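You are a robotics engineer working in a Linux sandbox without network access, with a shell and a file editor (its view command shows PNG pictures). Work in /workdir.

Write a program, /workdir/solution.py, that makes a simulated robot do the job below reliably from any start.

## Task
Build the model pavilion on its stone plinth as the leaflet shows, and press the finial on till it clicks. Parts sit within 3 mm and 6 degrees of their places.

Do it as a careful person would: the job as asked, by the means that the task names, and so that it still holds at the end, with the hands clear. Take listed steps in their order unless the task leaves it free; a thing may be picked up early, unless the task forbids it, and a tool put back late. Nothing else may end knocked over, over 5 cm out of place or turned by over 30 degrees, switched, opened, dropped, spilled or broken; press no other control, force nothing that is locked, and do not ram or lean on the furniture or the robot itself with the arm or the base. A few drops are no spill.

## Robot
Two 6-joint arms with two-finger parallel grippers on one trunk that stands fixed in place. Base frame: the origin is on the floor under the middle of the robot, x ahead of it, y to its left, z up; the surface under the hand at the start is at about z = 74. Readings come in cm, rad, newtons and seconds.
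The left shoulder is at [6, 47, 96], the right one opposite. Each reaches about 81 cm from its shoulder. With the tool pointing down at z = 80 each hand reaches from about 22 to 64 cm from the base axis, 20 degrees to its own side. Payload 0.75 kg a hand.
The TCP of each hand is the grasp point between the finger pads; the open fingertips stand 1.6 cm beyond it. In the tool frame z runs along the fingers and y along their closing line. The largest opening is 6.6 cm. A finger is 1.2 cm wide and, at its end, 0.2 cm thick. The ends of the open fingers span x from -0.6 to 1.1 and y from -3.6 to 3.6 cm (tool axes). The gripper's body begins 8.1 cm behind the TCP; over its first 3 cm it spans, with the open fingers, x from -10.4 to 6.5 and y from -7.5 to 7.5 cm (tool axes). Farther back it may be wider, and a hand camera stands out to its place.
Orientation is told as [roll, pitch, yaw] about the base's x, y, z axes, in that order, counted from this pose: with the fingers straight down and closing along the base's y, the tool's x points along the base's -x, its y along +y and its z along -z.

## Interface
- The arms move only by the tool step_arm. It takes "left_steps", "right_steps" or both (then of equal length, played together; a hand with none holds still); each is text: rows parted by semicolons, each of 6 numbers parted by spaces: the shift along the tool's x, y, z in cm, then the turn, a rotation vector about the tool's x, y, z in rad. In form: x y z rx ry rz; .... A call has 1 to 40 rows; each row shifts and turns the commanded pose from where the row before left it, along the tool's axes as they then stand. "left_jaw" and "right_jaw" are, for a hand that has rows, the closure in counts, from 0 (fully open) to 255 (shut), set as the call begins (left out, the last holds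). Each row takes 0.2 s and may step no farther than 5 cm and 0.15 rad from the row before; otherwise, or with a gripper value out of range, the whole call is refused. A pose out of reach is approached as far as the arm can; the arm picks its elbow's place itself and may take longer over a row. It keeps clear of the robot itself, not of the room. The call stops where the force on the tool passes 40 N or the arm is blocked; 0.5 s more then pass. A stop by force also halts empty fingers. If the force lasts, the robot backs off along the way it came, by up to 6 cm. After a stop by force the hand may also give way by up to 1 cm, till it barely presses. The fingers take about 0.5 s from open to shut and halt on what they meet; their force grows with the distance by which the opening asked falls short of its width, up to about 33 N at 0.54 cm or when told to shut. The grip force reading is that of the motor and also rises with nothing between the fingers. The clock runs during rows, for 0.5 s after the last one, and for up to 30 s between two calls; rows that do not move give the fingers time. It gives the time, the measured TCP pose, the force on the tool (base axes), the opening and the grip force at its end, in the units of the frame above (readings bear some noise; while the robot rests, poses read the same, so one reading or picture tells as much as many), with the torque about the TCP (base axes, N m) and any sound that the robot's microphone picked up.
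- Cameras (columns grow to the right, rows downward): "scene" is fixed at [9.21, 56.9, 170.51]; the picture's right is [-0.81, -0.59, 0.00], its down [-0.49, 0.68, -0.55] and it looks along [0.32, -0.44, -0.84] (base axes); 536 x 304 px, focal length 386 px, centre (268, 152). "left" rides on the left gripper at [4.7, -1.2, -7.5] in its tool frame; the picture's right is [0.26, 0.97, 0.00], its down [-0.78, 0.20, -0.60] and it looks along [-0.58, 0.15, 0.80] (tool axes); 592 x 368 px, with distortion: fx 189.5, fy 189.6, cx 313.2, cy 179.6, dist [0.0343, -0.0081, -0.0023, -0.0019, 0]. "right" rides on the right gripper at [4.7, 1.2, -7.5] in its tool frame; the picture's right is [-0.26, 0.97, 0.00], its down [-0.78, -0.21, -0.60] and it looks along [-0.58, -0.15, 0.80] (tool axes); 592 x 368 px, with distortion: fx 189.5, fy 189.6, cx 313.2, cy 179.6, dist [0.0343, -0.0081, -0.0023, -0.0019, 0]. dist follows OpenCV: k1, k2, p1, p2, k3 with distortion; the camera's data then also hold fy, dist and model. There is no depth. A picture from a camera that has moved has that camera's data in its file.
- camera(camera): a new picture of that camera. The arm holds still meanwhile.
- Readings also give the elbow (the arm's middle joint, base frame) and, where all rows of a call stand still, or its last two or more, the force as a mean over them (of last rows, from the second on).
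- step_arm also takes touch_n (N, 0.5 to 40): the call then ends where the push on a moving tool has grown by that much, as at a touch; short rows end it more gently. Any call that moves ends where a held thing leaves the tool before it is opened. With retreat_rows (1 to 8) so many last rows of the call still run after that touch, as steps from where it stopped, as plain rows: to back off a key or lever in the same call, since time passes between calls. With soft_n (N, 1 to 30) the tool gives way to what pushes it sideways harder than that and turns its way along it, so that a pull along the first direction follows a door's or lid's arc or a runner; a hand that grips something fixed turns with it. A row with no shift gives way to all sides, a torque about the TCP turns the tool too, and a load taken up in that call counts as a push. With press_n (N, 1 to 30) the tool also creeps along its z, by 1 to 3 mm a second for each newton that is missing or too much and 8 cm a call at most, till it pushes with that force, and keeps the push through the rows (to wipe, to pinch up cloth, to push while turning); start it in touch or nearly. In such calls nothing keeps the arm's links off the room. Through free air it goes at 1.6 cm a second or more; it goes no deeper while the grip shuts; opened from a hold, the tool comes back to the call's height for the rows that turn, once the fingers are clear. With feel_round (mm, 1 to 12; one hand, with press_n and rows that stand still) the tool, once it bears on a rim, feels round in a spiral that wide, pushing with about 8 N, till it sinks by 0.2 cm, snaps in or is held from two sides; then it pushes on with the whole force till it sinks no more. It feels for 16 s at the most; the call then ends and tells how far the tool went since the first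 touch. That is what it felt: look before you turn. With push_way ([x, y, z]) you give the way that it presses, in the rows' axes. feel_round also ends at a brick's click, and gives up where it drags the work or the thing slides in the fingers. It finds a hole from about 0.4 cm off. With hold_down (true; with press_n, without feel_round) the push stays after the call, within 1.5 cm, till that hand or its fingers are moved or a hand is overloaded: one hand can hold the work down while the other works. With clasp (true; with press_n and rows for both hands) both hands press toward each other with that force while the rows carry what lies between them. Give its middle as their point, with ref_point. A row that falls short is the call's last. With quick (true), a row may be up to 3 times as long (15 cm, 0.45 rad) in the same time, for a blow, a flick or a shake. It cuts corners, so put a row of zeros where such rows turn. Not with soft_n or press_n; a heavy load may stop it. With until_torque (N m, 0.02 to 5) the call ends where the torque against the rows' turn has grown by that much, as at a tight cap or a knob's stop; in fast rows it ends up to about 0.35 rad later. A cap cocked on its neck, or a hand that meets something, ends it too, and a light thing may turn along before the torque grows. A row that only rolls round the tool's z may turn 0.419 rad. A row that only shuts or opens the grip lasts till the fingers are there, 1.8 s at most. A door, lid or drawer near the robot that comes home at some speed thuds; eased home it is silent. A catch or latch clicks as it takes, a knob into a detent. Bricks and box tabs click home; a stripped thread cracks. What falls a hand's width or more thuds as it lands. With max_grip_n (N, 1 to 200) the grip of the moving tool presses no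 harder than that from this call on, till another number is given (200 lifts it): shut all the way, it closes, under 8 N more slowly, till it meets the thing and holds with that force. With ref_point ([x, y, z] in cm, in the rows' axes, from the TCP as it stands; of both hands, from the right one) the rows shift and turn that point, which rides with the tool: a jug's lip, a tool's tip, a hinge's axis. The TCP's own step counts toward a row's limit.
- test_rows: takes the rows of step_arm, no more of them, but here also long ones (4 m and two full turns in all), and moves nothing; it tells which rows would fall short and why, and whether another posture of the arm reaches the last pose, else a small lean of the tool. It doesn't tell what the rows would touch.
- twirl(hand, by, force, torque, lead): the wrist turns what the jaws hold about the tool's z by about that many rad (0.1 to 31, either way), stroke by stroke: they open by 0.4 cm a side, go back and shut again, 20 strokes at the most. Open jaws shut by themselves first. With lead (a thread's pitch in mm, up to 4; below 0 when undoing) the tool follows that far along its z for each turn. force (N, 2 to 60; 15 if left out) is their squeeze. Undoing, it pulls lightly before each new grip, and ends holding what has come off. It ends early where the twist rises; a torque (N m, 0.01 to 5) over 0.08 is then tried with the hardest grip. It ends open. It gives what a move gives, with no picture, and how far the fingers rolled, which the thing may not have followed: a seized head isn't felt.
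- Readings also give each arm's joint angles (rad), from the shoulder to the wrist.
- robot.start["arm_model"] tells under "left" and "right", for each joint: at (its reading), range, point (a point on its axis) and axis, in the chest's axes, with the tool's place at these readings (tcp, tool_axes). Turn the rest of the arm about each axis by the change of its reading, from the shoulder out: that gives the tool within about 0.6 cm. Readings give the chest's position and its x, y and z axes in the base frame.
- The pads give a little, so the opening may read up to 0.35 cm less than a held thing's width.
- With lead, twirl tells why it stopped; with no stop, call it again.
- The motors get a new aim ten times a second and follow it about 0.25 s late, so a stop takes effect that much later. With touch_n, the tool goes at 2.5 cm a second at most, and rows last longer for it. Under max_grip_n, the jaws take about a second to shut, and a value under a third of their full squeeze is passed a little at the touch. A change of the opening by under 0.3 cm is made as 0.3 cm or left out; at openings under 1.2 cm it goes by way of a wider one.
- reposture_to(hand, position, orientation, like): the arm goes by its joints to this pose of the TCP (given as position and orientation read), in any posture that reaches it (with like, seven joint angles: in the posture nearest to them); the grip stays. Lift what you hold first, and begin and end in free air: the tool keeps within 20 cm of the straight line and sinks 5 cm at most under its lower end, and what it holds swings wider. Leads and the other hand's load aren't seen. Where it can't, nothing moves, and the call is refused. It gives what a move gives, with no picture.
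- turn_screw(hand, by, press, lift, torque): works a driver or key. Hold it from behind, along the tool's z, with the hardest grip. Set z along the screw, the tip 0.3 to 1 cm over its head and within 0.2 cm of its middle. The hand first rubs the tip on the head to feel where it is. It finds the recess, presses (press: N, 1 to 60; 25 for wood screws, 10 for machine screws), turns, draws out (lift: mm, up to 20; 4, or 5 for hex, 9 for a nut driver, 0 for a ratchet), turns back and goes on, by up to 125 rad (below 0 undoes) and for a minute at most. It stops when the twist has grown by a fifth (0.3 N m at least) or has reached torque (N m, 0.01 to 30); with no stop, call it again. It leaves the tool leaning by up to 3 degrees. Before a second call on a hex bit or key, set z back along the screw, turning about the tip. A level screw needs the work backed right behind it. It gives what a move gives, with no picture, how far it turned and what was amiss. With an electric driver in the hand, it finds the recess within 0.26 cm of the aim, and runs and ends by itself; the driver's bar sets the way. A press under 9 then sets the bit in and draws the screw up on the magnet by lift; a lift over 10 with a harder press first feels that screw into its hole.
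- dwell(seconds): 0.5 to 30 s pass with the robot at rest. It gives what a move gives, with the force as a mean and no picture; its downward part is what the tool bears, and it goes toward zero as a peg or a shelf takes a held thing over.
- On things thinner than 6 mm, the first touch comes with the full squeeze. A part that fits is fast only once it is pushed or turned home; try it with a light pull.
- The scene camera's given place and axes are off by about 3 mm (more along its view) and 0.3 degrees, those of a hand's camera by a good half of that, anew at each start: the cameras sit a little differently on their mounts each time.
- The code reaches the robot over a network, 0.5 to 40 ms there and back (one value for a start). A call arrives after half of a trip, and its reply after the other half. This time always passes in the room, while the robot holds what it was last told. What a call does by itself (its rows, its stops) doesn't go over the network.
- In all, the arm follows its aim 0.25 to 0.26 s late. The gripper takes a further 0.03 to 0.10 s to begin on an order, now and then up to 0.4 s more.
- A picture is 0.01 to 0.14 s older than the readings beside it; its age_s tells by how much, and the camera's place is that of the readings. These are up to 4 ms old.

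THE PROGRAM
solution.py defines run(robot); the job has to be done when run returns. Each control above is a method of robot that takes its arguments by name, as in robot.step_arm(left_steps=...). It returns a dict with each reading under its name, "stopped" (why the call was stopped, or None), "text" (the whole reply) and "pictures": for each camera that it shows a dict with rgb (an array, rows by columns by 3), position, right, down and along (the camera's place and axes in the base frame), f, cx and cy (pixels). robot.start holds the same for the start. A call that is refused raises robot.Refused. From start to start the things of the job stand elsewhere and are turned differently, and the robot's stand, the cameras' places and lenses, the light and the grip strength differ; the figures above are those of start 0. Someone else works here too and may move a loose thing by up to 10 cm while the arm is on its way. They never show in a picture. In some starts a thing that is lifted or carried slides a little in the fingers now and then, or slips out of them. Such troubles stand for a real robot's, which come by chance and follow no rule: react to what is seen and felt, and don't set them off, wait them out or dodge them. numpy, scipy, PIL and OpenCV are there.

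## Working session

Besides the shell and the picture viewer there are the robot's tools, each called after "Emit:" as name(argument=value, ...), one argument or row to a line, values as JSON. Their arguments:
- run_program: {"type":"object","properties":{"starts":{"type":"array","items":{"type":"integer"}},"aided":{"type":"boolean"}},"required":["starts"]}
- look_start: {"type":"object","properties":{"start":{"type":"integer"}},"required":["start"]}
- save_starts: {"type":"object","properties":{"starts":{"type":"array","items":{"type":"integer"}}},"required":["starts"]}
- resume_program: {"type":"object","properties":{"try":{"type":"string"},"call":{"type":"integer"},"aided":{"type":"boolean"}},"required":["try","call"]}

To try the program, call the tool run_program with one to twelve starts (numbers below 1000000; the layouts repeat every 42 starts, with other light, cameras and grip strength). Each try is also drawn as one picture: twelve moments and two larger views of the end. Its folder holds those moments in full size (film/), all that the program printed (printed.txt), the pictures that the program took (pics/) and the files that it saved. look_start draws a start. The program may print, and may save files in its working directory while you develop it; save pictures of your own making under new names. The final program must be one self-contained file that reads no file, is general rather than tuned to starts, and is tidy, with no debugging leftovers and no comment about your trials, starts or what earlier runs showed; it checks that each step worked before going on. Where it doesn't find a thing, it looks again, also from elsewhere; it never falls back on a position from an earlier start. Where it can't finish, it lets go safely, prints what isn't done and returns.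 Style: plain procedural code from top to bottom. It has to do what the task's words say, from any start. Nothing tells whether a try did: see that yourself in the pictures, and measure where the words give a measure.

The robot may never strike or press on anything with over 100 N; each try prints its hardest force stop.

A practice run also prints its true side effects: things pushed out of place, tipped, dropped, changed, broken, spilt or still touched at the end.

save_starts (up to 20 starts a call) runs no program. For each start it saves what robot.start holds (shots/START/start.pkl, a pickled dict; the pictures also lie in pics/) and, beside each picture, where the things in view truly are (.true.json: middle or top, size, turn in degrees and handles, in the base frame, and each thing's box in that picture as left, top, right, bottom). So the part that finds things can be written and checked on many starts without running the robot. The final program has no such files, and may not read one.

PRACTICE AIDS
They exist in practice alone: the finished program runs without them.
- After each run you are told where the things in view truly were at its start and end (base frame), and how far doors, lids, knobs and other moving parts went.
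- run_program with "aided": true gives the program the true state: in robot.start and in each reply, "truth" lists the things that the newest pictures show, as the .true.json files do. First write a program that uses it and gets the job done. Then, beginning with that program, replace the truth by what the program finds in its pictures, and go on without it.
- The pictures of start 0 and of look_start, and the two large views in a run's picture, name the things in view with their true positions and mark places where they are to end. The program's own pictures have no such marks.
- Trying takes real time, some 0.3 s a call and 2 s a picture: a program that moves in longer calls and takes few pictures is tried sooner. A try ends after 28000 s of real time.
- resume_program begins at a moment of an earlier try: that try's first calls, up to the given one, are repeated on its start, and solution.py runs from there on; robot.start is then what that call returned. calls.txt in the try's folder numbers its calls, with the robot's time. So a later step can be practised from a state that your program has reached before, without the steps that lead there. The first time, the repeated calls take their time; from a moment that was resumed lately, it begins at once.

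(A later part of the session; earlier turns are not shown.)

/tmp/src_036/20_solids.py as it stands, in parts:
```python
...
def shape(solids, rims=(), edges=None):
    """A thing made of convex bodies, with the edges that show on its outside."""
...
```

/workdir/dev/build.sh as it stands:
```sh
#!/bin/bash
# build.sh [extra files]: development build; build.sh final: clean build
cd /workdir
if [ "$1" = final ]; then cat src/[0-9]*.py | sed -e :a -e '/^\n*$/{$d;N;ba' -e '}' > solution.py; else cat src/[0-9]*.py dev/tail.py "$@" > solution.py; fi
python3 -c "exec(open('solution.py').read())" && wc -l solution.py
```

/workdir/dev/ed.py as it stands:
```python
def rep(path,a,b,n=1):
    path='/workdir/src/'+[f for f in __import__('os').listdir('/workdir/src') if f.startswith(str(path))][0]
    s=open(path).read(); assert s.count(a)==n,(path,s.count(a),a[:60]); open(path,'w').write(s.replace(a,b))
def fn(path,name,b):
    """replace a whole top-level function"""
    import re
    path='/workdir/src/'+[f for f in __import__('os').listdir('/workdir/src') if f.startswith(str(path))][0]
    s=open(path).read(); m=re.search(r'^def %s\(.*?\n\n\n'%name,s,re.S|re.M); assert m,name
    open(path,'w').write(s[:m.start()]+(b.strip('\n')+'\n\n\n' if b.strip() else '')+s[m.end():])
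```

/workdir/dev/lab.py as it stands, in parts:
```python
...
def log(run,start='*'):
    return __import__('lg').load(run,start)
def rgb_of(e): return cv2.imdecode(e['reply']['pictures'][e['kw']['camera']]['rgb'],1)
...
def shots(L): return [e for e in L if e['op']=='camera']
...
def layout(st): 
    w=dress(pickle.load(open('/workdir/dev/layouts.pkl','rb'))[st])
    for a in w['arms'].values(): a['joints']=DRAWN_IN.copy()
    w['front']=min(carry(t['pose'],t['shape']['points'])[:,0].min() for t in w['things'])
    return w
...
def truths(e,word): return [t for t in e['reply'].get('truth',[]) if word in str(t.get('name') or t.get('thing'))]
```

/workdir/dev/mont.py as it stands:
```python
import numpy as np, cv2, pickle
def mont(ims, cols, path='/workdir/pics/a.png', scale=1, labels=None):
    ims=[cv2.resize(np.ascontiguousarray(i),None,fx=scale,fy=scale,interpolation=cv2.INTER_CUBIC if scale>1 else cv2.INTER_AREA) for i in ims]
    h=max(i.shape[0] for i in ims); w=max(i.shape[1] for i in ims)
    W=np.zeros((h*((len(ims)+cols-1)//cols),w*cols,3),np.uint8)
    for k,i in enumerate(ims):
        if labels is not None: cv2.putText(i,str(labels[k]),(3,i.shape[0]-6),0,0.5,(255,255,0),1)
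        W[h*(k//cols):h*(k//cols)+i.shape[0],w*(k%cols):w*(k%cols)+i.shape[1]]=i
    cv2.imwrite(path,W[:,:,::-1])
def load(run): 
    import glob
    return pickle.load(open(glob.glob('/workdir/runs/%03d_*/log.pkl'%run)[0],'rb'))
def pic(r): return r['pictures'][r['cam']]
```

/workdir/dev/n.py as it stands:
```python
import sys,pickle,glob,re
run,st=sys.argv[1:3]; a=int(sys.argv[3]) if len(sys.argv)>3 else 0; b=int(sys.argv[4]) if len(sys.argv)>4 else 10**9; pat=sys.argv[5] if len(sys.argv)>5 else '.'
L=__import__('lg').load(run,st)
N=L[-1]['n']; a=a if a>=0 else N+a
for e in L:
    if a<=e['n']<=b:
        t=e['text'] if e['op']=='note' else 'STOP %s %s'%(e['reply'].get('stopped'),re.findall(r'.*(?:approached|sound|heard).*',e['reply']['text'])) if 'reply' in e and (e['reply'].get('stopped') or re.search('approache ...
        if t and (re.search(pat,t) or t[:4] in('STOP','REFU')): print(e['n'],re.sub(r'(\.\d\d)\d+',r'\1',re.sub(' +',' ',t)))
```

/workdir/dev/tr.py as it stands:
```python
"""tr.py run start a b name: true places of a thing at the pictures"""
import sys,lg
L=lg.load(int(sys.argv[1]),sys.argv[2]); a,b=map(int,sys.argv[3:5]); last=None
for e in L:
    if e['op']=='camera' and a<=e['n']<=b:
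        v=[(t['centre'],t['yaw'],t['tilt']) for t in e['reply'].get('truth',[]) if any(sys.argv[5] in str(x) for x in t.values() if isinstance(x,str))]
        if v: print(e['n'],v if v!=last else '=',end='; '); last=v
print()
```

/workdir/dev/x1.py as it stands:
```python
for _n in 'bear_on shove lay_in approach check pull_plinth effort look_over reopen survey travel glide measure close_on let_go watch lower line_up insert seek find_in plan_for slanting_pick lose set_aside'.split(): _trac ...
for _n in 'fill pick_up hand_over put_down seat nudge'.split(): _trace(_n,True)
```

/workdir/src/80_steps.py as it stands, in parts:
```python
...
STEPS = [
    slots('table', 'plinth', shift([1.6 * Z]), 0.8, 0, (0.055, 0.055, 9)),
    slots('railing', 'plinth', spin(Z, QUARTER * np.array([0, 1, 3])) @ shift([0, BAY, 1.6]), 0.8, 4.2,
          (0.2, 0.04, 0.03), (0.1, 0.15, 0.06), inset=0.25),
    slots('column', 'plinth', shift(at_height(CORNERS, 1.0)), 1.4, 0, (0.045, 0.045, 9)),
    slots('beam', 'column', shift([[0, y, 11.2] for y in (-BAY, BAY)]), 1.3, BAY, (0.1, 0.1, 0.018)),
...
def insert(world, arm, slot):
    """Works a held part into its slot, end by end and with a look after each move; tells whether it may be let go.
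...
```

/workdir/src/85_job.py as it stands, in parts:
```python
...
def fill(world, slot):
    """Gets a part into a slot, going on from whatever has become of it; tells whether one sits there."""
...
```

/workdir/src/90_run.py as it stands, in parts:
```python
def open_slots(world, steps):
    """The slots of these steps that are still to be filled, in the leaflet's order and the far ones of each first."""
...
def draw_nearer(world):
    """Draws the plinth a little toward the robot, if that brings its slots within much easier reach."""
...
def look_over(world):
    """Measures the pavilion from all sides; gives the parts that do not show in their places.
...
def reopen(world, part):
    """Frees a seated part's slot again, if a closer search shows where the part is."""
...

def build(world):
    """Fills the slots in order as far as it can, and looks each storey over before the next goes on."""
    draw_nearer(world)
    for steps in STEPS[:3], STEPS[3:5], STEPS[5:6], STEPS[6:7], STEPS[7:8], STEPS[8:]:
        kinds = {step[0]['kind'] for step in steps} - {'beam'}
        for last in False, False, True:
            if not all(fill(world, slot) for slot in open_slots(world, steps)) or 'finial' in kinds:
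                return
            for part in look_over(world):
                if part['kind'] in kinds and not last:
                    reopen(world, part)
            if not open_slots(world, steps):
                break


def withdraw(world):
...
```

```bash
cd /workdir/dev; cat > /tmp/e.py <<'E'
from ed import *
fn(90,'build','''def build(world):
    """Builds as far as it can, and looks each storey over before the next goes on; gives what is not seen in place."""
    draw_nearer(world)
    for steps in STEPS[:3], STEPS[3:5], *([step] for step in STEPS[5:]):
        for tries_left in 2, 1, 0:
            if not all(fill(world, slot) for slot in open_slots(world, steps)):
                return open_slots(world, STEPS)
            amiss = look_over(world)
            for part in amiss:
                if tries_left and any(part['kind'] == step[0]['kind'] for step in steps):
                    reopen(world, part)
            if not open_slots(world, steps):
                break
    return amiss
''')
rep(90,'''        build(world)
        left = [each['kind'] for each in open_slots(world, STEPS) or look_over(world)]''','''        left = [each['kind'] for each in build(world)]''')
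E
python3 -c "import sys; sys.path.insert(0,'.'); exec(open('/tmp/e.py').read())"; cd ..; dev/build.sh dev/x1.py; cd dev; cat dry.py | head -50; (timeout 500 python3 dry.py 19 | tail -5 | cut -c1-300 & timeout 500 python3 dry.py 3 | tail -5| cut -c1-300; wait)
```

```text
2280 solution.py
"""dry.py starts: the whole job on a kinematic robot, without pictures"""
exec(open('/workdir/dev/lab.py').read())
class Sim:
    Refused=ValueError
    def __init__(s,w):
        s.w=w; s.g=np.random.default_rng(0); s.lag=np.array([5.5,13,10,2.5,2.5,6.5])*1e-3; s.n=0
        s.q={h:DRAWN_IN.copy() for h in HANDS}; s.c={h:forward(DRAWN_IN) for h in HANDS}; s.o={h:6.6 for h in HANDS}; s.width=0
    def r(s):
        o={'stopped':None,'text':s.__dict__.pop('text','')}; s.n+=1
        for h in HANDS:
            T=forward(s.q[h]); o|={h+'_position':T[:3,3]+SHOULDER[h],h+'_orientation':Rotation.from_matrix(T[:3,:3]*[-1,1,-1]).as_euler('xyz'),h+'_width':s.o[h],h+'_joint angles':list(np.insert((s.q[h]/.00153).round(),2,0))}
        return o
    def reposture_to(s,**k): return s.r()
    def camera(s,camera): s.n+=1; return {'pictures':{camera:{'rgb':np.zeros((368,592,3),np.uint8)}}}
    def step_arm(s,**k):
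        h='left' if 'left_steps' in k else 'right'
        if h+'_jaw' in k: s.o[h]=max(6.6*(1-k[h+'_jaw']/255),s.width)
        for r in k[h+'_steps'].split(';'):
            r=np.array(r.split(),float); assert length(r[:3])<5 and length(r[3:])<.15
            s.c[h]=s.c[h]@nudged(np.eye(4),r); a=backward(nudged(s.c[h],np.r_[s.g.normal(0,.02,3),0,0,0]))-usual_sag(s.q[h])*1.2; s.q[h]=np.clip(s.q[h],a-s.lag,a+s.lag)
        return s.r()
OUT=[]
def wrap(name,pre=None,post=None):
    f=G[name]
    def g(*a):
        if pre: pre(*a)
        r=f(*a)
        if post: post(r,*a)
        return r
    G[name]=g
def note(*a): a[0]=='  wall' and OUT.append('(%.1f %d %d)'%a[1:])
def measure(w,arms,groups,vs):
    w['robot'].n+=len(arms); p=groups[0][0][0]
    if groups[0][1] is LET_GO: p['pose']=p['true']
    return np.ones(1+len(arms))
def seek(w,lost):
    OUT.append('k'); w['lost'],w['things']=without(w['lost'],lost),w['things']+[lost]; return True
def pre_check(w,p,slot):
    g=goal_of(w,slot); p['true']=g
    if p['kind']=='railing' and not p['nudges'] and w['random'].uniform()<.5: p['true']=g@shift([.4,0,.4])@spin(Y,-.095)
wrap('check',pre_check)
wrap('close_on',lambda w,a,p,g,o:setattr(w['robot'],'width',float(width_in(p['kind'],g))-.09),lambda r,w,*a:setattr(w['robot'],'width',0))
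wrap('pull_plinth',lambda w,*a:setattr(w['robot'],'width',2.26),lambda r,w,*a:setattr(w['robot'],'width',0))
wrap('bear_on',lambda w,*a:setattr(w['robot'],'text','heard: snap'))
for n,c in {'pick_up':'p','hand_over':'h','put_down':'d','set_aside':'A','seat':'.','lower':'v','lay_in':'s','pull_plinth':'u','approach':'a','insert':'i'}.items(): wrap(n,None,lambda r,*a,c=c:OUT.append(c.upper() if r is False else c))
wrap('nudge',None,lambda r,w,p,s:OUT.append('n' if r else 'N'*(touch_for(w,turned_to(w,s,p),p) is not None)))
wrap('travel',None,lambda r,*a:OUT.append('T'*(not r)))
wrap('fill',lambda w,s:OUT.append(' %s%d:'%(s['kind'][:2],w['robot'].n)),lambda r,*a:OUT.append('' if r else 'FAIL'))
_s=shove
def shove(w,a,f,s,forces): _s(w,a,f,s,0*forces)Traceback (most recent call last):
  File "/workdir/dev/dry.py", line 51, in <module>
    _m=misplaced
       ^^^^^^^^^
NameError: name 'misplaced' is not defined
Traceback (most recent call last):
  File "/workdir/dev/dry.py", line 51, in <module>
    _m=misplaced
       ^^^^^^^^^
NameError: name 'misplaced' is not defined
```

```bash
cd /workdir/dev; sed -i 's/misplaced/look_over/g' dry.py; tail -12 dry.py | cut -c1-250; sed -i "s/    w\['front'\]=min/    w['plinth']['seen']=UPRIGHT; w['front']=min/" lab.py; sed -i "s/h+'_width':s.o\[h\],/h+'_width':s.o[h],h+'_ft_force':[0,0,0],/" dry.py;  (timeout 500 python3 dry.py 19 | tail -5 | cut -c1-400 & timeout 500 python3 dry.py 3 | tail -5| cut -c1-400; wait)
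```

```text
wrap('nudge',None,lambda r,w,p,s:OUT.append('n' if r else 'N'*(touch_for(w,turned_to(w,s,p),p) is not None)))
wrap('travel',None,lambda r,*a:OUT.append('T'*(not r)))
wrap('fill',lambda w,s:OUT.append(' %s%d:'%(s['kind'][:2],w['robot'].n)),lambda r,*a:OUT.append('' if r else 'FAIL'))
_s=shove
def shove(w,a,f,s,forces): _s(w,a,f,s,0*forces)
_m=look_over
def look_over(w): return _m(w)[:1]
for st in map(int,sys.argv[1:]):
    w=layout(st); w['plinth']['place']=UPRIGHT; upgrade(w); w['robot']=Sim(w); OUT.clear(); t=time.time(); P=w['plinth']['pose']; w.setdefault('lost',[])
    for h,a in w['arms'].items(): a.update(command=forward(DRAWN_IN),sag=np.zeros(6),lag=USUAL_LAG,doubt=(0.3*USUAL_LAG[:,None,None])**2*np.eye(2),fixed=False,held=None,drift=np.eye(4))
    take_readings(w,w['robot'].r()); build(w); withdraw(w)
    print(st,''.join(OUT),w['robot'].n,(w['plinth']['pose']-P)[:2,3],'%.0fs'%(time.time()-t),flush=True)
3  ta1:pavi. ra37:pTHhavssi. ra102:pavssi. ra148:pavssi. co195:pavi. co236:pavi. co279:pavi. co323:pavi.k co388:k co415: be439:phavi. be494:pavi. be534:Tpavvsi.n be600:pavvsi.n la693:pavi. la759:pavi. sm819:pavi. fi878:pavi. 941 [0. 0.] 120s
19 (inf 0 -50)u(0.4 3 15)vu(inf 0 -50)u(0.4 3 10)vu ta46:pdpavi. ra104:pavssi.Npavsi.Npavsi. ra230:pavsi.Npavsi. ra314:pavssi.n co382:pavi. co426:pavi. co468:pavi. co511:pavi.k co577:k co601: be625:phavi. be681:phavi. be737:phavvsi.n be818:phavvsvsi.n la931:pavi. la992:pavi. sm1053:pavi. fi1112:pavi. 1178 [-2.175 -1.457] 127s
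```

Emit:
run_program(
  starts=[55,56,58,59,79,60,61,52,51,63,68,73],
  aided=true,
)

```text
start 55: the program ran to its end; ended at 1983 s after 1273 calls; force stops 1, the hardest at 40 N; side effects: none; picture: runs/037_start55/film.png
truly, at the start (base frame, cm): stone plinth middle [53.7, 1.4, 75.2], turned -80.0 degrees; pavilion column middle [49.0, 34.4, 80.2], turned -118.0 degrees; pavilion column middle [46.4, 29.4, 80.2], turned -118.0 degrees; pavilion column middle [44.0, 37.0, 80.2], turned -118.0 degrees; pavilion column middle [41.5, 32.0, 80.2], turned -118.0 degrees; pavilion railing middle [41.5, 26.1, 77.1], turned -28.0 degrees; pavilion railing middle [39.5, 22.1, 77.1], turned -28.0 degrees; pavilion railing middle [37.4, 18.1, 77.1], turned -28.0 degrees; model table middle [38.1, -10.1, 75.9], turned -76.0 degrees; pavilion beam middle [27.6, 10.4, 74.7], turned -91.0 degrees; pavilion beam middle [42.5, 47.5, 74.7], turned 35.0 degrees; pavilion beam middle [58.1, 30.9, 74.7], turned -85.0 degrees; pavilion beam middle [65.2, 31.0, 74.7], turned -116.0 degrees; large pavilion roof middle [55.7, -24.1, 76.6], turned 106.0 degrees; pavilion lantern middle [39.1, 8.0, 75.9], turned 98.0 degrees; small pavilion roof middle [36.7, -29.2, 76.7], turned 16.0 degrees
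truly, at the end (base frame, cm): stone plinth middle [50.0, 0.9, 75.2], turned -79.0 degrees; pavilion column middle [44.7, 5.5, 80.7], turned -139.0 degrees; pavilion column middle [46.7, -5.3, 80.7], turned 160.0 degrees; pavilion column middle [57.5, -3.3, 80.7], turned 130.0 degrees; pavilion railing middle [50.1, 6.5, 77.7], turned -169.0 degrees; pavilion railing middle [52.0, -4.3, 77.7], turned 11.0 degrees; pavilion railing middle [56.5, 2.2, 77.7], turned 101.0 degrees; model table middle [51.1, 1.1, 77.5], turned -62.0 degrees; pavilion beam middle [52.2, -4.3, 85.9], turned -169.0 degrees; pavilion beam middle [50.1, 6.5, 85.9], turned -170.0 degrees; large pavilion roof middle [51.1, 1.0, 88.5], turned 11.0 degrees; pavilion lantern middle [51.1, 1.1, 92.1], turned 11.0 degrees; small pavilion roof middle [51.2, 1.1, 96.1], turned 101.0 degrees; roof finial middle [51.2, 1.1, 99.7], turned -82.0 degrees; parts holder middle [41.7, 27.3, 74.9], turned -117.0 degrees
The pavilion is built.
calls 1273 pictures 262 cpu 227 real 2568

start 56: the program ran to its end; ended at 1913 s after 1232 calls; force stops 0; side effects: none; picture: runs/037_start56/film.png
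truly, at the start (base frame, cm): stone plinth middle [39.3, -9.1, 75.2], turned 55.0 degrees; pavilion column middle [32.5, 28.8, 80.2], turned -86.0 degrees; pavilion column middle [32.9, 23.2, 80.2], turned -86.0 degrees; pavilion column middle [26.9, 28.4, 80.2], turned -86.0 degrees; pavilion column middle [27.3, 22.8, 80.2], turned -86.0 degrees; pavilion railing middle [30.5, 17.8, 77.1], turned 4.0 degrees; pavilion railing middle [30.8, 13.3, 77.1], turned 4.0 degrees; pavilion railing middle [31.2, 8.8, 77.1], turned 4.0 degrees; model table middle [61.7, 19.3, 75.9], turned 143.0 degrees; pavilion beam middle [36.2, 38.4, 74.7], turned -43.0 degrees; pavilion beam middle [39.9, 13.7, 74.7], turned -96.0 degrees; pavilion beam middle [46.4, 22.1, 74.7], turned -108.0 degrees; pavilion beam middle [55.6, 19.7, 74.7], turned -84.0 degrees; large pavilion roof middle [44.9, -33.4, 76.6], turned -88.0 degrees; pavilion lantern middle [22.8, -44.3, 75.9], turned 4.0 degrees; small pavilion roof middle [24.5, -34.1, 76.7], turned -79.0 degrees
truly, at the end (base frame, cm): stone plinth middle [39.3, -9.1, 75.2], turned 55.0 degrees; pavilion column middle [46.1, -7.1, 80.7], turned 11.0 degrees; pavilion column middle [30.7, -9.9, 80.7], turned -37.0 degrees; pavilion column middle [37.0, -0.9, 80.7], turned 145.0 degrees; pavilion railing middle [35.2, -13.0, 77.7], turned 145.0 degrees; pavilion railing middle [33.9, -5.3, 77.7], turned 55.0 degrees; pavilion railing middle [41.5, -3.9, 77.7], turned -35.0 degrees; model table middle [38.4, -8.5, 77.5], turned 116.0 degrees; pavilion beam middle [35.3, -13.0, 85.9], turned -35.0 degrees; large pavilion roof middle [38.5, -8.6, 88.5], turned -125.0 degrees; pavilion lantern middle [38.5, -8.6, 92.2], turned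 145.0 degrees; small pavilion roof middle [38.5, -8.5, 96.1], turned 145.0 degrees; roof finial middle [38.5, -8.5, 99.7], turned 165.0 degrees
The pavilion is built.
calls 1232 pictures 264 cpu 215 real 2372

start 58: the program ran to its end; ended at 3185 s after 1837 calls; force stops 1, the hardest at 40 N; side effects: none; picture: runs/037_start58/film.png
truly, at the start (base frame, cm): 
truly, at the end (base frame, cm): stone plinth middle [48.6, -7.2, 75.2], turned 5.0 degrees; pavilion column middle [53.5, -0.1, 80.7], turned -5.0 degrees; pavilion column middle [54.5, -11.1, 80.7], turned -68.0 degrees; pavilion column middle [43.6, -12.1, 80.7], turned -28.0 degrees; pavilion column middle [42.5, -1.1, 80.7], turned 130.0 degrees; pavilion railing middle [43.1, -6.5, 77.7], turned 95.0 degrees; pavilion railing middle [54.0, -5.6, 77.7], turned 95.0 degrees; pavilion railing middle [48.0, -0.7, 77.7], turned -175.0 degrees; model table middle [48.5, -6.1, 77.5], turned 5.0 degrees; pavilion beam middle [49.1, -11.6, 85.9], turned -174.0 degrees; pavilion beam middle [48.1, -0.6, 85.9], turned 6.0 degrees; pavilion beam middle [43.1, -6.6, 85.9], turned -85.0 degrees; pavilion beam middle [54.1, -5.5, 85.9], turned -85.0 degrees; large pavilion roof middle [50.0, -5.9, 89.0], turned -174.0 degrees; pavilion lantern middle [49.8, -5.9, 92.7], turned -174.0 degrees; small pavilion roof middle [49.6, -5.9, 96.6], turned 96.0 degrees
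Not done. Not seen in place: beam, beam, large roof, beam, beam, lantern, small roof, finial
calls 1837 pictures 402 cpu 332 real 3853

start 59: the program ran to its end; ended at 1923 s after 1197 calls; force stops 0; side effects: none; picture: runs/037_start59/film.png
truly, at the start (base frame, cm): stone plinth middle [48.8, -4.9, 75.2], turned -163.0 degrees; pavilion column middle [41.1, 34.6, 80.2], turned -96.0 degrees; pavilion column middle [40.6, 29.0, 80.2], turned -96.0 degrees; pavilion column middle [35.6, 35.2, 80.2], turned -96.0 degrees; pavilion column middle [35.0, 29.6, 80.2], turned -96.0 degrees; pavilion railing middle [37.2, 24.2, 77.1], turned -6.0 degrees; pavilion railing middle [36.8, 19.7, 77.1], turned -6.0 degrees; pavilion railing middle [36.3, 15.2, 77.1], turned -6.0 degrees; model table middle [62.3, 11.5, 75.9], turned 47.0 degrees; pavilion beam middle [48.6, 26.8, 74.7], turned -83.0 degrees; pavilion beam middle [52.9, 26.5, 74.7], turned 91.0 degrees; pavilion beam middle [66.8, 23.7, 74.7], turned -79.0 degrees; pavilion beam middle [58.2, 26.9, 74.7], turned -82.0 degrees; large pavilion roof middle [56.0, -28.0, 76.6], turned -8.0 degrees; pavilion lantern middle [41.6, -26.5, 75.9], turned 153.0 degrees; small pavilion roof middle [50.0, -48.6, 76.7], turned -94.0 degrees
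truly, at the end (base frame, cm): stone plinth middle [48.8, -4.9, 75.2], turned -163.0 degrees; pavilion column middle [56.0, -9.7, 80.7], turned -132.0 degrees; pavilion column middle [45.4, -12.9, 80.7], turned 167.0 degrees; pavilion column middle [42.3, -2.3, 80.7], turned -73.0 degrees; pavilion column middle [52.8, 0.8, 80.7], turned 152.0 degrees; pavilion railing middle [43.9, -7.6, 77.7], turned 107.0 degrees; pavilion railing middle [50.7, -11.3, 77.7], turned 17.0 degrees; pavilion railing middle [54.4, -4.5, 77.7], turned -73.0 degrees; large pavilion roof middle [49.2, -6.1, 88.5], turned -73.0 degrees; pavilion lantern middle [49.2, -6.1, 92.2], turned -163.0 degrees; small pavilion roof middle [49.2, -6.2, 96.1], turned -73.0 degrees; roof finial middle [49.2, -6.2, 99.7], turned -93.0 degrees; parts holder middle [37.3, 25.1, 74.9], turned -96.0 degrees
The pavilion is built.
calls 1197 pictures 266 cpu 225 real 2527

start 79: the program ran to its end; ended at 2624 s after 1398 calls; force stops 0; side effects: none; picture: runs/037_start79/film.png
truly, at the start (base frame, cm): 
truly, at the end (base frame, cm): stone plinth middle [30.1, -4.0, 75.2], turned -103.0 degrees; pavilion column middle [35.4, -10.8, 80.7], turned 2.0 degrees; pavilion column middle [27.0, 2.3, 80.7], turned 32.0 degrees; pavilion column middle [24.6, -8.4, 80.7], turned -60.0 degrees; pavilion column middle [37.8, 0.0, 80.7], turned 19.0 degrees; pavilion railing middle [30.1, -9.6, 77.7], turned 167.0 degrees; pavilion railing middle [36.6, -5.4, 77.7], turned -102.0 degrees; pavilion railing middle [32.3, 1.2, 77.7], turned 167.0 degrees; model table middle [31.2, -4.2, 77.5], turned 8.0 degrees; pavilion beam middle [32.4, 1.1, 85.8], turned 167.0 degrees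; pavilion beam middle [30.0, -9.6, 85.9], turned -13.0 degrees; large pavilion roof middle [31.3, -4.3, 88.5], turned -13.0 degrees; pavilion lantern middle [31.3, -4.3, 92.1], turned -13.0 degrees; small pavilion roof middle [31.3, -4.3, 96.1], turned 77.0 degrees; roof finial middle [31.3, -4.3, 99.7], turned -180.0 degrees
The pavilion is built.
calls 1398 pictures 327 cpu 294 real 2940

start 60: the program ran to its end; ended at 2066 s after 1396 calls; force stops 0; side effects: pv beam is still touched; picture: runs/037_start60/film.png
truly, at the start (base frame, cm): stone plinth middle [55.9, 7.9, 75.2], turned 93.0 degrees; pavilion column middle [40.3, 43.9, 80.2], turned -90.0 degrees; pavilion column middle [40.3, 38.3, 80.2], turned -90.0 degrees; pavilion column middle [34.7, 43.8, 80.2], turned -90.0 degrees; pavilion column middle [34.7, 38.2, 80.2], turned -90.0 degrees; pavilion railing middle [37.6, 33.1, 77.1], turned 0.0 degrees; pavilion railing middle [37.6, 28.6, 77.1], turned 0.0 degrees; pavilion railing middle [37.7, 24.1, 77.1], turned 0.0 degrees; model table middle [49.7, 31.3, 75.9], turned 179.0 degrees; pavilion beam middle [51.0, 46.9, 74.7], turned 93.0 degrees; pavilion beam middle [67.0, 39.4, 74.7], turned 92.0 degrees; pavilion beam middle [56.9, 33.7, 74.7], turned -81.0 degrees; pavilion beam middle [63.0, 34.7, 74.7], turned -94.0 degrees; large pavilion roof middle [54.9, -15.2, 76.6], turned 170.0 degrees; pavilion lantern middle [38.2, 1.3, 75.9], turned 97.0 degrees; small pavilion roof middle [40.2, -36.5, 76.7], turned 122.0 degrees
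truly, at the end (base frame, cm): stone plinth middle [57.8, 13.6, 75.2], turned 92.0 degrees; pavilion column middle [62.4, 8.2, 80.7], turned -59.0 degrees; pavilion column middle [62.0, 19.2, 80.7], turned 32.0 degrees; pavilion column middle [51.1, 18.8, 80.7], turned -53.0 degrees; pavilion column middle [51.4, 7.8, 80.7], turned 122.0 degrees; pavilion railing middle [51.2, 13.3, 77.7], turned 92.0 degrees; pavilion railing middle [56.6, 19.1, 77.7], turned -178.0 degrees; pavilion railing middle [56.9, 7.8, 77.7], turned 2.0 degrees; model table middle [56.7, 13.5, 77.5], turned -93.0 degrees; pavilion beam middle [62.3, 13.7, 85.9], turned 92.0 degrees; pavilion beam middle [51.3, 13.2, 85.9], turned 91.0 degrees; pavilion beam middle [56.9, 8.0, 85.9], turned 2.0 degrees; pavilion beam middle [53.8, 18.2, 87.5], turned -178.0 degrees; large pavilion roof middle [54.9, -15.2, 76.6], turned 170.0 degrees; pavilion lantern middle [38.2, 1.3, 75.9], turned 97.0 degrees; small pavilion roof middle [40.2, -36.5, 76.7], turned 122.0 degrees
RuntimeError('slot takes too long') (2236, 'f')
calls 1396 pictures 298 cpu 420 real 3133

start 61: the program ran to its end; ended at 2502 s after 1393 calls; force stops 0; side effects: none; picture: runs/037_start61/film.png
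truly, at the start (base frame, cm): stone plinth middle [58.0, -13.2, 75.2], turned -5.0 degrees; pavilion column middle [40.8, 17.3, 80.2], turned -92.0 degrees; pavilion column middle [40.6, 11.7, 80.2], turned -92.0 degrees; pavilion column middle [35.2, 17.6, 80.2], turned -92.0 degrees; pavilion column middle [35.0, 12.0, 80.2], turned -92.0 degrees; pavilion railing middle [37.6, 6.7, 77.1], turned -2.0 degrees; pavilion railing middle [37.4, 2.2, 77.1], turned -2.0 degrees; pavilion railing middle [37.2, -2.3, 77.1], turned -2.0 degrees; model table middle [67.5, 19.7, 75.9], turned -20.0 degrees; pavilion beam middle [39.7, 26.8, 74.7], turned -19.0 degrees; pavilion beam middle [50.8, 13.9, 74.7], turned -103.0 degrees; pavilion beam middle [56.6, 6.6, 74.7], turned -98.0 degrees; pavilion beam middle [62.6, 15.9, 74.7], turned -89.0 degrees; large pavilion roof middle [56.6, -44.2, 76.6], turned -100.0 degrees; pavilion lantern middle [31.8, -16.6, 75.9], turned -133.0 degrees; small pavilion roof middle [36.5, -41.7, 76.7], turned 36.0 degrees
truly, at the end (base frame, cm): stone plinth middle [50.1, -15.8, 75.2], turned -5.0 degrees; pavilion column middle [44.3, -19.6, 80.7], turned -84.0 degrees; pavilion column middle [55.2, -20.6, 80.7], turned -53.0 degrees; pavilion column middle [45.2, -8.7, 80.7], turned 175.0 degrees; pavilion railing middle [44.7, -14.2, 77.7], turned 85.0 degrees; pavilion railing middle [50.6, -9.2, 77.7], turned -5.0 degrees; pavilion railing middle [55.7, -15.2, 77.7], turned 85.0 degrees; model table middle [50.2, -14.7, 77.5], turned 176.0 degrees; pavilion beam middle [49.8, -20.1, 85.9], turned -5.0 degrees; pavilion beam middle [50.7, -9.1, 85.9], turned 175.0 degrees; large pavilion roof middle [50.3, -14.7, 88.5],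 turned 175.0 degrees; pavilion lantern middle [50.4, -14.7, 92.1], turned -95.0 degrees; small pavilion roof middle [50.4, -14.6, 96.1], turned -5.0 degrees; roof finial middle [50.4, -14.6, 99.7], turned -68.0 degrees
The pavilion is built.
calls 1393 pictures 305 cpu 274 real 2954

start 52: the program ran to its end; ended at 2743 s after 1577 calls; force stops 0; side effects: none; picture: runs/037_start52/film.png
truly, at the start (base frame, cm): 
truly, at the end (base frame, cm): stone plinth middle [51.7, -9.8, 75.2], turned -88.0 degrees; pavilion column middle [58.5, -15.1, 80.7], turned -134.0 degrees; pavilion column middle [47.5, -15.4, 80.7], turned 17.0 degrees; pavilion column middle [47.2, -4.4, 80.7], turned -163.0 degrees; pavilion railing middle [52.9, -15.2, 77.7], turned -178.0 degrees; pavilion railing middle [58.3, -9.5, 77.7], turned -88.0 degrees; pavilion railing middle [52.6, -4.2, 77.7], turned -178.0 degrees; model table middle [52.8, -9.7, 77.5], turned 79.0 degrees; pavilion beam middle [52.7, -4.2, 85.8], turned -178.0 degrees; large pavilion roof middle [52.8, -9.6, 88.4], turned -89.0 degrees; pavilion lantern middle [52.9, -9.6, 92.1], turned -89.0 degrees; small pavilion roof middle [52.9, -9.6, 96.1], turned 1.0 degrees; roof finial middle [52.9, -9.6, 99.7], turned 152.0 degrees
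The pavilion is built.
calls 1577 pictures 323 cpu 291 real 3280

start 51: the program ran to its end; ended at 2355 s after 1561 calls; force stops 0; side effects: none; picture: runs/037_start51/film.png
truly, at the start (base frame, cm): 
truly, at the end (base frame, cm): stone plinth middle [48.7, 1.5, 75.2], turned -91.0 degrees; pavilion column middle [44.4, 7.1, 80.7], turned -125.0 degrees; pavilion column middle [44.2, -3.9, 80.7], turned -121.0 degrees; pavilion column middle [55.2, -4.1, 80.7], turned -94.0 degrees; pavilion railing middle [49.9, 7.0, 77.7], turned -1.0 degrees; pavilion railing middle [55.3, 1.4, 77.7], turned -91.0 degrees; pavilion railing middle [49.7, -4.0, 77.7], turned -1.0 degrees; model table middle [49.8, 1.4, 77.5], turned -128.0 degrees; pavilion beam middle [55.4, 1.4, 85.9], turned -91.0 degrees; pavilion beam middle [49.8, -4.0, 85.8], turned -1.0 degrees; large pavilion roof middle [49.9, 1.4, 88.4], turned -91.0 degrees; pavilion lantern middle [50.0, 1.5, 92.1], turned 179.0 degrees; small pavilion roof middle [50.0, 1.5, 96.1], turned 179.0 degrees; roof finial middle [50.0, 1.5, 99.7], turned -162.0 degrees
The pavilion is built.
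calls 1561 pictures 310 cpu 272 real 2927

start 63: the program ran to its end; ended at 2000 s after 1236 calls; force stops 0; side effects: none; picture: runs/037_start63/film.png
truly, at the start (base frame, cm): 
truly, at the end (base frame, cm): stone plinth middle [47.4, -10.7, 75.2], turned -155.0 degrees; pavilion column middle [50.5, -4.4, 80.7], turned -35.0 degrees; pavilion column middle [45.2, -19.0, 80.7], turned -34.0 degrees; pavilion column middle [40.6, -9.0, 80.7], turned -20.0 degrees; pavilion column middle [55.2, -14.4, 80.7], turned -172.0 degrees; pavilion railing middle [52.9, -9.5, 77.7], turned 115.0 degrees; pavilion railing middle [42.9, -14.0, 77.7], turned 114.0 degrees; pavilion railing middle [50.1, -16.7, 77.7], turned 25.0 degrees; model table middle [47.9, -11.7, 77.5], turned 172.0 degrees; pavilion beam middle [42.9, -13.9, 85.9], turned -65.0 degrees; large pavilion roof middle [47.9, -11.7, 88.5], turned -155.0 degrees; pavilion lantern middle [48.0, -11.7, 92.1], turned 115.0 degrees; small pavilion roof middle [48.0, -11.6, 96.1], turned 25.0 degrees; roof finial middle [48.0, -11.6, 99.7], turned -83.0 degrees
The pavilion is built.
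calls 1236 pictures 267 cpu 230 real 2536

start 68: the program ran to its end; ended at 1628 s after 941 calls; force stops 0; side effects: none; picture: runs/037_start68/film.png
truly, at the start (base frame, cm): stone plinth middle [55.8, -3.3, 75.2], turned -6.0 degrees; pavilion column middle [43.4, 30.3, 80.2], turned -104.0 degrees; pavilion column middle [42.1, 24.9, 80.2], turned -104.0 degrees; pavilion column middle [38.0, 31.6, 80.2], turned -104.0 degrees; pavilion column middle [36.7, 26.2, 80.2], turned -104.0 degrees; pavilion railing middle [38.2, 20.5, 77.1], turned -14.0 degrees; pavilion railing middle [37.1, 16.1, 77.1], turned -14.0 degrees; pavilion railing middle [36.0, 11.8, 77.1], turned -14.0 degrees; model table middle [41.2, -1.9, 75.9], turned -14.0 degrees; pavilion beam middle [50.8, 31.5, 74.7], turned -93.0 degrees; pavilion beam middle [72.2, 21.3, 74.7], turned -83.0 degrees; pavilion beam middle [57.4, 23.6, 74.7], turned -84.0 degrees; pavilion beam middle [67.8, 20.3, 74.7], turned -89.0 degrees; large pavilion roof middle [61.6, -37.6, 76.6], turned 7.0 degrees; pavilion lantern middle [36.4, -22.1, 75.9], turned 52.0 degrees; small pavilion roof middle [40.7, -39.4, 76.7], turned 75.0 degrees
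truly, at the end (base frame, cm): stone plinth middle [51.8, -2.9, 75.2], turned -6.0 degrees; pavilion column middle [45.8, -6.7, 80.7], turned -157.0 degrees; pavilion column middle [56.8, -7.8, 80.7], turned 144.0 degrees; pavilion column middle [47.0, 4.3, 80.7], turned 114.0 degrees; pavilion column middle [57.9, 3.1, 80.7], turned -142.0 degrees; pavilion railing middle [46.4, -1.2, 77.7], turned -96.0 degrees; pavilion railing middle [57.4, -2.3, 77.7], turned 84.0 degrees; pavilion railing middle [52.4, 3.7, 77.7], turned -6.0 degrees; model table middle [51.9, -1.8, 77.5], turned 152.0 degrees; pavilion beam middle [52.4, 3.7, 85.9], turned 174.0 degrees; pavilion beam middle [82.8, 19.1, 74.7], turned -33.0 degrees; pavilion beam middle [57.4, 23.6, 74.7], turned -84.0 degrees; pavilion beam middle [67.5, 20.3, 74.7], turned -87.0 degrees; large pavilion roof middle [61.6, -37.6, 76.6], turned 7.0 degrees; small pavilion roof middle [40.7, -39.4, 76.7], turned 75.0 degrees; roof finial middle [65.2, -21.4, 75.1], turned -87.0 degrees
Not done. Not seen in place: beam, beam, beam, large roof, lantern, small roof, finial
calls 941 pictures 214 cpu 193 real 1906

start 73: the program ran to its end; ended at 825 s after 384 calls; force stops 0; side effects: none; picture: runs/037_start73/film.png
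truly, at the start (base frame, cm): 
truly, at the end (base frame, cm): 
Not done. Not seen in place: table, railing, railing, railing, column, column, column, column, beam, beam, beam, beam, large roof, lantern, small roof, finial
calls 384 pictures 91 cpu 98 real 840
```

```bash
cd /workdir/dev; rm -rf /tmp/src_037; cp -r ../src /tmp/src_037; python3 s.py 37; python3 n.py 37 73 0 400 '^(?!travel|glide|   trial|  lower|  press)' | cut -c1-150 | head -60
```

```text
51| ta131:v_uv_upv. ra179:LPkphw^wss. ra327:pwss. ra381:pwss. co428:Ppv^v. co516:pv^v. co597:pv. co648:pv. be725:pv. be770:pv. be812:phw^wvv.pwvv.n be1036:pwvv.pw^w^wvv.n la1247:pv. la1308:pv. sm1385:pv. fi1453:pv^^v<snap>_. 
52| ta67:pv. ra120:phws. ra186:phwss. ra255:phwss. co323:phv. co402:phv. co475:pv. co535:phv. be620:pv. be669:phv. be738:phw^w^wv.n be861:p!kphwv.nnnnnnpwvv.n la1270:LPkpv. la1363:pv. sm1431:pv. fi1496:pv<snap>_. 
55| ta132:v_!uv_upv. ra178:phw^ws. ra265:pwss. ra319:pws. co363:pv^v^v. co484:pv. co530:pv^v^v. co623:pv^v. be709:pv. be752:pv. be792:phwv.n be885:pwv.n la990:pv. la1056:pv. sm1127:pv. fi1188:pv^v<snap>_. 
56| ta67:pTv. ra116:pwss. ra166:pwss. ra226:pwss. co274:pv^^v. co353:pv. co412:phv. co476:pv^v. be585:phv. be645:pv. be688:pwv.n be775:LPkpw^w^w^wv.n la954:pv. la1015:pv. sm1085:pv. fi1149:pv<snap>_. 
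58| ta139:v_!uv_upv. ra183:phwss. ra249:pwss. ra295:pwss. co341:pv^v. co412:phv. co472:pv. co515:pv. be588:pv. be631:phv. be688:phwvv.nnnnnnpwvv.n be973:pw^w^wv.n la1108:pv. la1170:pv^v^v. sm1284:pv^v. sm1424:LkRpv. sm1579:LkRp!kpv^v. fi1725:pv<snap>_. LKR
59| ta67:pv. ra108:pw^ws. ra169:phw^wss. ra247:pws. co290:pv. co335:phv. co396:pv^v. co473:phv. be574:phv. be632:phv. be694:pw^w^wv.n be817:phwv.n la927:pv. la994:pv. sm1062:pv. fi1121:pv<snap>_. 
60| ta148:Lukuv_uupv^v. ra204:pw^wss. ra268:pwss. ra320:pwss. co372:pv. co425:pv. co481:pv. co538:p.v. be617:pv. be661:pv. be700:LPkLPkpwv.n PpI.wv^wv^w^wv^^^^w^wI.w^w^w^w^w^w^w^w^wI.w^w^w^w^w^w^w^^
61| ta153:uLukuv_updpv. ra213:pwss. ra261:pw^wss. ra322:pwss. co369:pv. co422:pv. co466:pv^v. co525:pv. be594:phv. be652:phv. be709:phwvv.n be820:phwv.nn la955:kpv^v. la1053:pv. sm1113:pv. fi1183:pTDTDTDTDTDTDdLAkpdp.dLAkpv<snap>_. 
63| ta125:v_uv_upv. ra171:pws. ra216:pwss. ra271:phwss. co333:pv. co377:pv^v^v. co450:pv. co511:pv^v. be613:phv. be673:phv. be729:phw^wv.n be840:phwv.n la952:pv. la1014:pv. sm1076:pv. fi1142:pv<snap>_. 
68| ta130:v_uv_uLPkp!kpv. ra286:pwss. ra342:phws. ra401:pwss. co458:pv. co505:pv. co566:phv. co624:pv. be699:pv^v. be757:LPkLPKKK FAIL 
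73| ta127:v_uv_up!KKK FAIL 
79| ta67:pv. ra105:LkLkpwss. ra279:LkLPkpTwss. ra458:Lkpwsw^ws. co588:pv. co637:pv. co679:pTv. co742:pv. be812:pv. be854:LPkpv. be949:pwv.n be1030:pwv.n la1127:pv. la1191:pv. sm1256:pv. fi1320:pv<snap>_. 
67 survey[0] -> True 21.8s
67 plan_for[67] [1] -> plan(0.88 left table@[37.3 5.7 74. ]) 0.3s
67 plan_for[67] [3] -> plan(3.18 left railing@[34.9 29.1 75. ]) 2.0s
67 plan_for[67] [2] -> plan(3.00 left railing@[34.9 24.5 75. ]) 0.2s
67 plan_for[67] [1] -> plan(1.23 left railing@[34.9 20. 75. ]) 0.1s
67 plan_for[67] [4] -> plan(0.42 left column@[37.7 39.7 74.5]) 1.5s
67 plan_for[67] [3] -> plan(5.02 left column@[32.1 39.8 74.5]) 3.2s
67 plan_for[67] [2] -> plan(0.38 left column@[37.7 34.2 74.5]) 0.8s
67 plan_for[67] [1] -> plan(2.57 left column@[32.1 34.2 74.5]) 0.4s
67 plan_for[67] [4] -> plan(1.97 left beam@[52.3 30.3 74. ]) 0.2s
67 plan_for[67] [3] -> plan(1.37 left beam@[47.1 27.1 74. ]) 0.1s
67 plan_for[67] [2] -> plan(3.48 left beam@[59.4 22.2 75.4]) 2.2s
67 slanting_pick[67] [1] {} -> plan(5.24 left beam@[66.3 23.3 75.4]) 0.2s
67 plan_for[67] [1] -> plan(5.24 left beam@[66.3 23.3 75.4]) 0.7s
67 plan_for[67] [1] -> plan(0.63 right large roof@[ 59.3 -24.7 74. ]) 0.1s
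67 plan_for[67] [1] -> plan(0.53 right lantern@[ 37.2 -10.5 74. ]) 0.1s
67 plan_for[67] [1] -> plan(0.42 right small roof@[ 40. -26.7 74. ]) 0.3s
67 plan_for[67] [1] -> plan(0.41 right finial@[ 48.2 -40.6 75.1]) 0.3s
67 effort[67] -> 30.73 12.5s
67 plan_for[67] [1] -> plan(0.31 right table@[37.3 5.7 74. ]) 0.3s
67 plan_for[67] [3] -> plan(2.81 left railing@[34.9 29.1 75. ]) 0.3s
67 plan_for[67] [2] -> plan(2.35 left railing@[34.9 24.5 75. ]) 0.2s
67 plan_for[67] [1] -> plan(0.78 left railing@[34.9 20. 75. ]) 0.1s
67 plan_for[67] [4] -> plan(0.38 left column@[37.7 39.7 74.5]) 1.5s
67 plan_for[67] [3] -> plan(2.58 left column@[37.7 34.2 74.5]) 1.1s
67 plan_for[67] [2] -> plan(0.38 left column@[32.1 34.2 74.5]) 0.8s
67 plan_for[67] [1] -> plan(2.29 left column@[32.1 39.8 74.5]) 0.5s
67 plan_for[67] [4] -> plan(1.07 left beam@[52.3 30.3 74. ]) 0.2s
67 plan_for[67] [3] -> plan(0.82 left beam@[47.1 27.1 74. ]) 0.1s
67 plan_for[67] [2] -> plan(3.00 left beam@[59.4 22.2 75.4]) 0.1s
67 slanting_pick[67] [1] {} -> plan(4.59 left beam@[66.3 23.3 75.4]) 0.2s
67 plan_for[67] [1] -> plan(4.59 left beam@[66.3 23.3 75.4]) 0.8s
67 plan_for[67] [1] -> plan(0.29 right large roof@[ 59.3 -24.7 74. ]) 0.1s
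67 plan_for[67] [1] -> plan(0.23 right lantern@[ 37.2 -10.5 74. ]) 0.1s
67 plan_for[67] [1] -> plan(0.24 right small roof@[ 40. -26.7 74. ]) 0.3s
67 plan_for[67] [1] -> plan(0.41 right finial@[ 48.2 -40.6 75.1]) 0.3s
67 effort[67] -> 22.51 6.8s
67  wall 1.14 2 25
70 measure[69] -> [0.89 1. ] 0.1s
84 lower[73] left (0.50 0.08 0.10) 0.80 0.20 -> None 0.1s
94 bear_on[85] left [-0.72 0.7 0. ] 2.51 -> None 0.0s
98 measure[97] -> [0.87 1. ] 0.1s
98 pull_plinth[67] left [-0.72 0.7 0. ] 2.51 -> [-2.05 1.42 0. ] 0.7s
98  wall 1.04 5 25
103 measure[102] -> [0.99 1. ] 0.1s
115 lower[106] right (0.50 0.08 0.10) 0.80 0.20 -> None 0.1s
123 bear_on[116] right [-0.69 -0.72 0. ] 2.03 -> None 0.0s
127 measure[126] -> [0.98 1. ] 0.1s
127 pull_plinth[98] right [-0.69 -0.72 0. ] 2.03 -> [-1.27 -1.8 0. ] 0.8s
127 nudge[127] table@[37.3 5.7 74. ] table@ -> False 0.0s
127 plan_for[127] [1] 0.00 -> plan(0.31 right table@[37.3 5.7 74. ]) 0.2s
130 measure[129] -> [0.7 1. ] 0.0s
134 close_on[130] right table@[37.3 5.7 74. ] 5.40 -> True 0.0s
136 pick_up[127] plan(0.31 right table@[37.1 5.6 76.7]) -> True 0.3s
136  move_on [0.30 inf inf]
138 STOP stopped in row 13 (right hand): the held thing left the tool; the commanded pose is now the measured one []
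162 find_in[162] [6] table@[44.6 -0.4 79.5] [18] 18 -> (table@[55.8 -4.6 84.1] 0.36) 2.4s
196 find_in[196] [16] table@[44.6 -0.4 79.5] [18] 200 -> (table@[20.5 20.9 79. ] 0.15) 5.6s
218 find_in[218] [8] table@[20.5 20.9 79. ] [18] 12 -> (table@[20.5 30.9 76.3] 0.18) 1.9s
218 seek[138] table@[44.6 -0.4 79.5] -> False 16.3s
```

```bash
cd /workdir/dev; python3 tr.py 37 73 130 400 'model table' | head; python3 n.py 37 73 218 400 'find_in|seek' | cut -c1-150; echo; python3 tr.py 37 68 690 950 'beam' | head -20;  python3 n.py 37 68 757 950 'find_in|seek|plan_for|measure|close_on|pick_up' | cut -c1-150; ls ../runs/037_start73/ ../runs/037_start73/film | head -40
```

```text
218 find_in[218] [8] table@[20.5 20.9 79. ] [18] 12 -> (table@[20.5 30.9 76.3] 0.18) 1.9s
218 seek[138] table@[44.6 -0.4 79.5] -> False 16.3s
242 find_in[242] [6] table@[44.6 -0.4 79.5] [18] 18 -> (table@[61.1 -8.7 83. ] 0.31) 2.3s
276 find_in[276] [16] table@[44.6 -0.4 79.5] [18] 200 -> (table@[44.8 -0.5 83.5] 0.21) 5.5s
301 find_in[301] [8] table@[44.8 -0.5 83.5] [18] 12 -> (table@[55.4 -4.9 82.9] 0.29) 2.2s
301 seek[218] table@[44.6 -0.4 79.5] -> False 18.3s
324 find_in[324] [6] table@[44.6 -0.4 79.5] [18] 18 -> (table@[55.1 13.6 84.3] 0.35) 2.5s
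358 find_in[358] [16] table@[44.6 -0.4 79.5] [18] 200 -> (table@[45.4 -0.2 79. ] 0.31) 6.4s
382 find_in[382] [8] table@[45.4 -0.2 79. ] [18] 12 -> (table@[56.2 12.1 84.3] 0.24) 2.4s
382 seek[301] table@[44.6 -0.4 79.5] -> False 19.3s

691 [([50.8, 31.5, 74.7], -93.0, 0), ([72.2, 21.3, 74.7], -83.0, 0), ([57.4, 23.6, 74.7], -84.0, 180), ([67.8, 20.3, 74.7], -89.0, 180)]; 695 =; 699 =; 704 =; 713 [([52.3, 3.6, 92.2], 174.0, 1), ([72.2, 21.3, 74.7], -83.0, 0), ([57.4, 23.6, 74.7], -84.0, 180), ([67.8, 20.3, 74.7], -89.0, 180)]; 719 [([52.5, 3.6, 88.2], 174.0, 1), ([72.2, 21.3, 74.7], -83.0, 0), ([57.4, 23.6, 74.7], -84.0, 180), ([67.8, 20.3, 74.7], -89.0, 180)]; 720 =; 730 [([52.6, 3.6, 87.4], 174.0, 0), ([72.2, 21.3, 74.7], -83.0, 0), ([57.4, 23.6, 74.7], -84.0, 180), ([67.8, 20.3, 74.7], -89.0, 180)]; 731 =; 736 [([52.4, 3.8, 87.6], 174.0, 1), ([72.2, 21.3, 74.7], -83.0, 0), ([57.4, 23.6, 74.7], -84.0, 180), ([67.8, 20.3, 74.7], -89.0, 180)]; 737 =; 750 [([52.4, 3.6, 86.2], 173.0, 1), ([72.2, 21.3, 74.7], -83.0, 0), ([57.4, 23.6, 74.7], -84.0, 180), ([67.8, 20.3, 74.7], -89.0, 180)]; 751 =; 756 [([52.4, 3.7, 85.9], 174.0, 0), ([72.2, 21.3, 74.7], -83.0, 0), ([57.4, 23.6, 74.7], -84.0, 180), ([67.8, 20.3, 74.7], -89.0, 180)]; 757 =; 762 =; 772 [([52.4, 3.7, 85.9], 174.0, 0), ([74.3, 19.6, 74.7], -86.0, 0), ([57.4, 23.6, 74.7], -84.0, 180), ([67.5, 20.3, 74.7], -87.0, 180)]; 775 =; 779 =; 782 =; 785 =; 788 =; 791 =; 803 [([52.4, 3.7, 85.9], 174.0, 0), ([82.8, 19.1, 74.7], -33.0, 0), ([57.4, 23.6, 74.7], -84.0, 180), ([67.5, 20.3, 74.7], -87.0, 180)]; 806 =; 810 =; 813 =; 816 =; 819 =; 822 =; 825 =; 830 =; 833 =; 836 =; 839 =; 842 =; 847 =; 850 =; 854 =; 857 =; 860 =; 863 =; 866 =; 869 =; 874 =; 877 =; 880 =; 883 =; 886 =; 891 =; 894 =; 897 =; 900 =; 903 =; 907 =; 910 =; 913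 =; 916 =; 919 =; 922 =; 927 =; 930 =; 933 =; 936 =; 939 =; 
757 measure[755] -> [0.89 0.84 0.8 ] 0.9s
757 plan_for[757] [3] 0.00 -> plan(6.79 left beam@[71.4 21.6 74. ]) 0.8s
762 measure[761] -> [0.95 1. ] 0.1s
769 close_on[762] left beam@[76.8 25.6 74. ] 6.60 -> False 0.0s
769 pick_up[757] plan(6.79 left beam@[76.8 25.6 74. ]) -> False 0.5s
779 find_in[779] [3] beam@[76.8 25.6 74. ] [18] 18 -> (beam@[73.6 19.9 73.9] 0.94) 1.4s
788 find_in[788] [6] beam@[73.6 19.9 73.9] [18] 12 -> (beam@[73.6 19.9 74. ] 0.98) 1.3s
788 seek[769] beam@[73.6 19.9 74. ] -> True 5.1s
788 plan_for[788] [3] 0.20 -> plan(7.04 left beam@[73.6 19.9 74. ]) 0.7s
791 measure[790] -> [0.81 1. ] 0.1s
800 close_on[791] left beam@[78.2 22.2 73.9] 6.60 -> False 0.0s
800 pick_up[788] plan(7.04 left beam@[78.2 22.2 73.9]) -> False 0.1s
810 find_in[810] [3] beam@[78.2 22.2 73.9] [18] 18 -> (beam@[68.1 11.1 81.9] 0.22) 3.8s
842 find_in[842] [13] beam@[78.2 22.2 73.9] [18] 200 -> (None 0.00) 7.8s
842 seek[800] beam@[78.2 22.2 73.9] -> False 16.0s
854 find_in[854] [3] beam@[78.2 22.2 73.9] [18] 18 -> (beam@[78.7 21.2 74.2] 0.49) 3.9s
886 find_in[886] [13] beam@[78.2 22.2 73.9] [18] 200 -> (beam@[77.8 21.9 74.1] 0.38) 7.7s
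897 find_in[897] [8] beam@[77.8 21.9 74.1] [18] 12 -> (None 0.00) 5.1s
897 seek[842] beam@[78.2 22.2 73.9] -> False 22.0s
907 find_in[907] [3] beam@[78.2 22.2 73.9] [18] 18 -> (None 0.00) 3.7s
939 find_in[939] [13] beam@[78.2 22.2 73.9] [18] 200 -> (None 0.00) 7.8s
939 seek[897] beam@[78.2 22.2 73.9] -> False 15.6s
../runs/037_start73/:
calls.txt
film
film.png
log.part00
log.part01
pics
printed.txt
solution.py

../runs/037_start73/film:
00_0s.png
01_28s.png
02_65s.png
03_95s.png
04_121s.png
05_198s.png
06_246s.png
07_359s.png
08_453s.png
09_561s.png
10_781s.png
11_825s.png
```

```bash
cd /workdir/dev; cat > /tmp/a.py <<'E'
exec(open('/workdir/dev/lab.py').read())
L=log(37,73)
for e in L:
    if e['op']=='step_arm' and 136<=e['n']<=145: print(e['n'],re.findall('heard[^\n]*',e['reply']['text']),e['reply']['right_width'],e['reply']['right_position'],e['reply']['time_s'])
for e in shots(L):
    t=truths(e,'model table')
    if e['n']>128 and t: print(e['n'],t[0]['centre'],t[0]['tilt'])
S=[e for e in shots(L) if 138<e['n']<200]
ims=[cv2.resize(rgb_of(e),(444,276)) for e in (S[1],S[4],S[8],S[13])]
f=cv2.imread('/workdir/runs/037_start73/film/11_825s.png')[:,:,::-1]; print(f.shape)
cv2.imwrite('/workdir/pics/a.png',np.vstack([np.hstack(ims[:2]),np.hstack(ims[2:]),cv2.resize(f,(888,888*f.shape[0]//f.shape[1]))])[:,:,::-1])
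E
python3 /tmp/a.py
```

```text
136 [] 3.63 [37.26, 5.46, 81.02] 240.8
138 [] 0.0 [45.7, 0.29, 84.02] 245.5
140 [] 0.0 [36.52, -46.87, 112.16] 251.2
142 [] 0.0 [36.52, -46.88, 112.16] 257.4
145 [] 0.0 [36.52, -46.88, 112.16] 267.1
(400, 640, 3)
```

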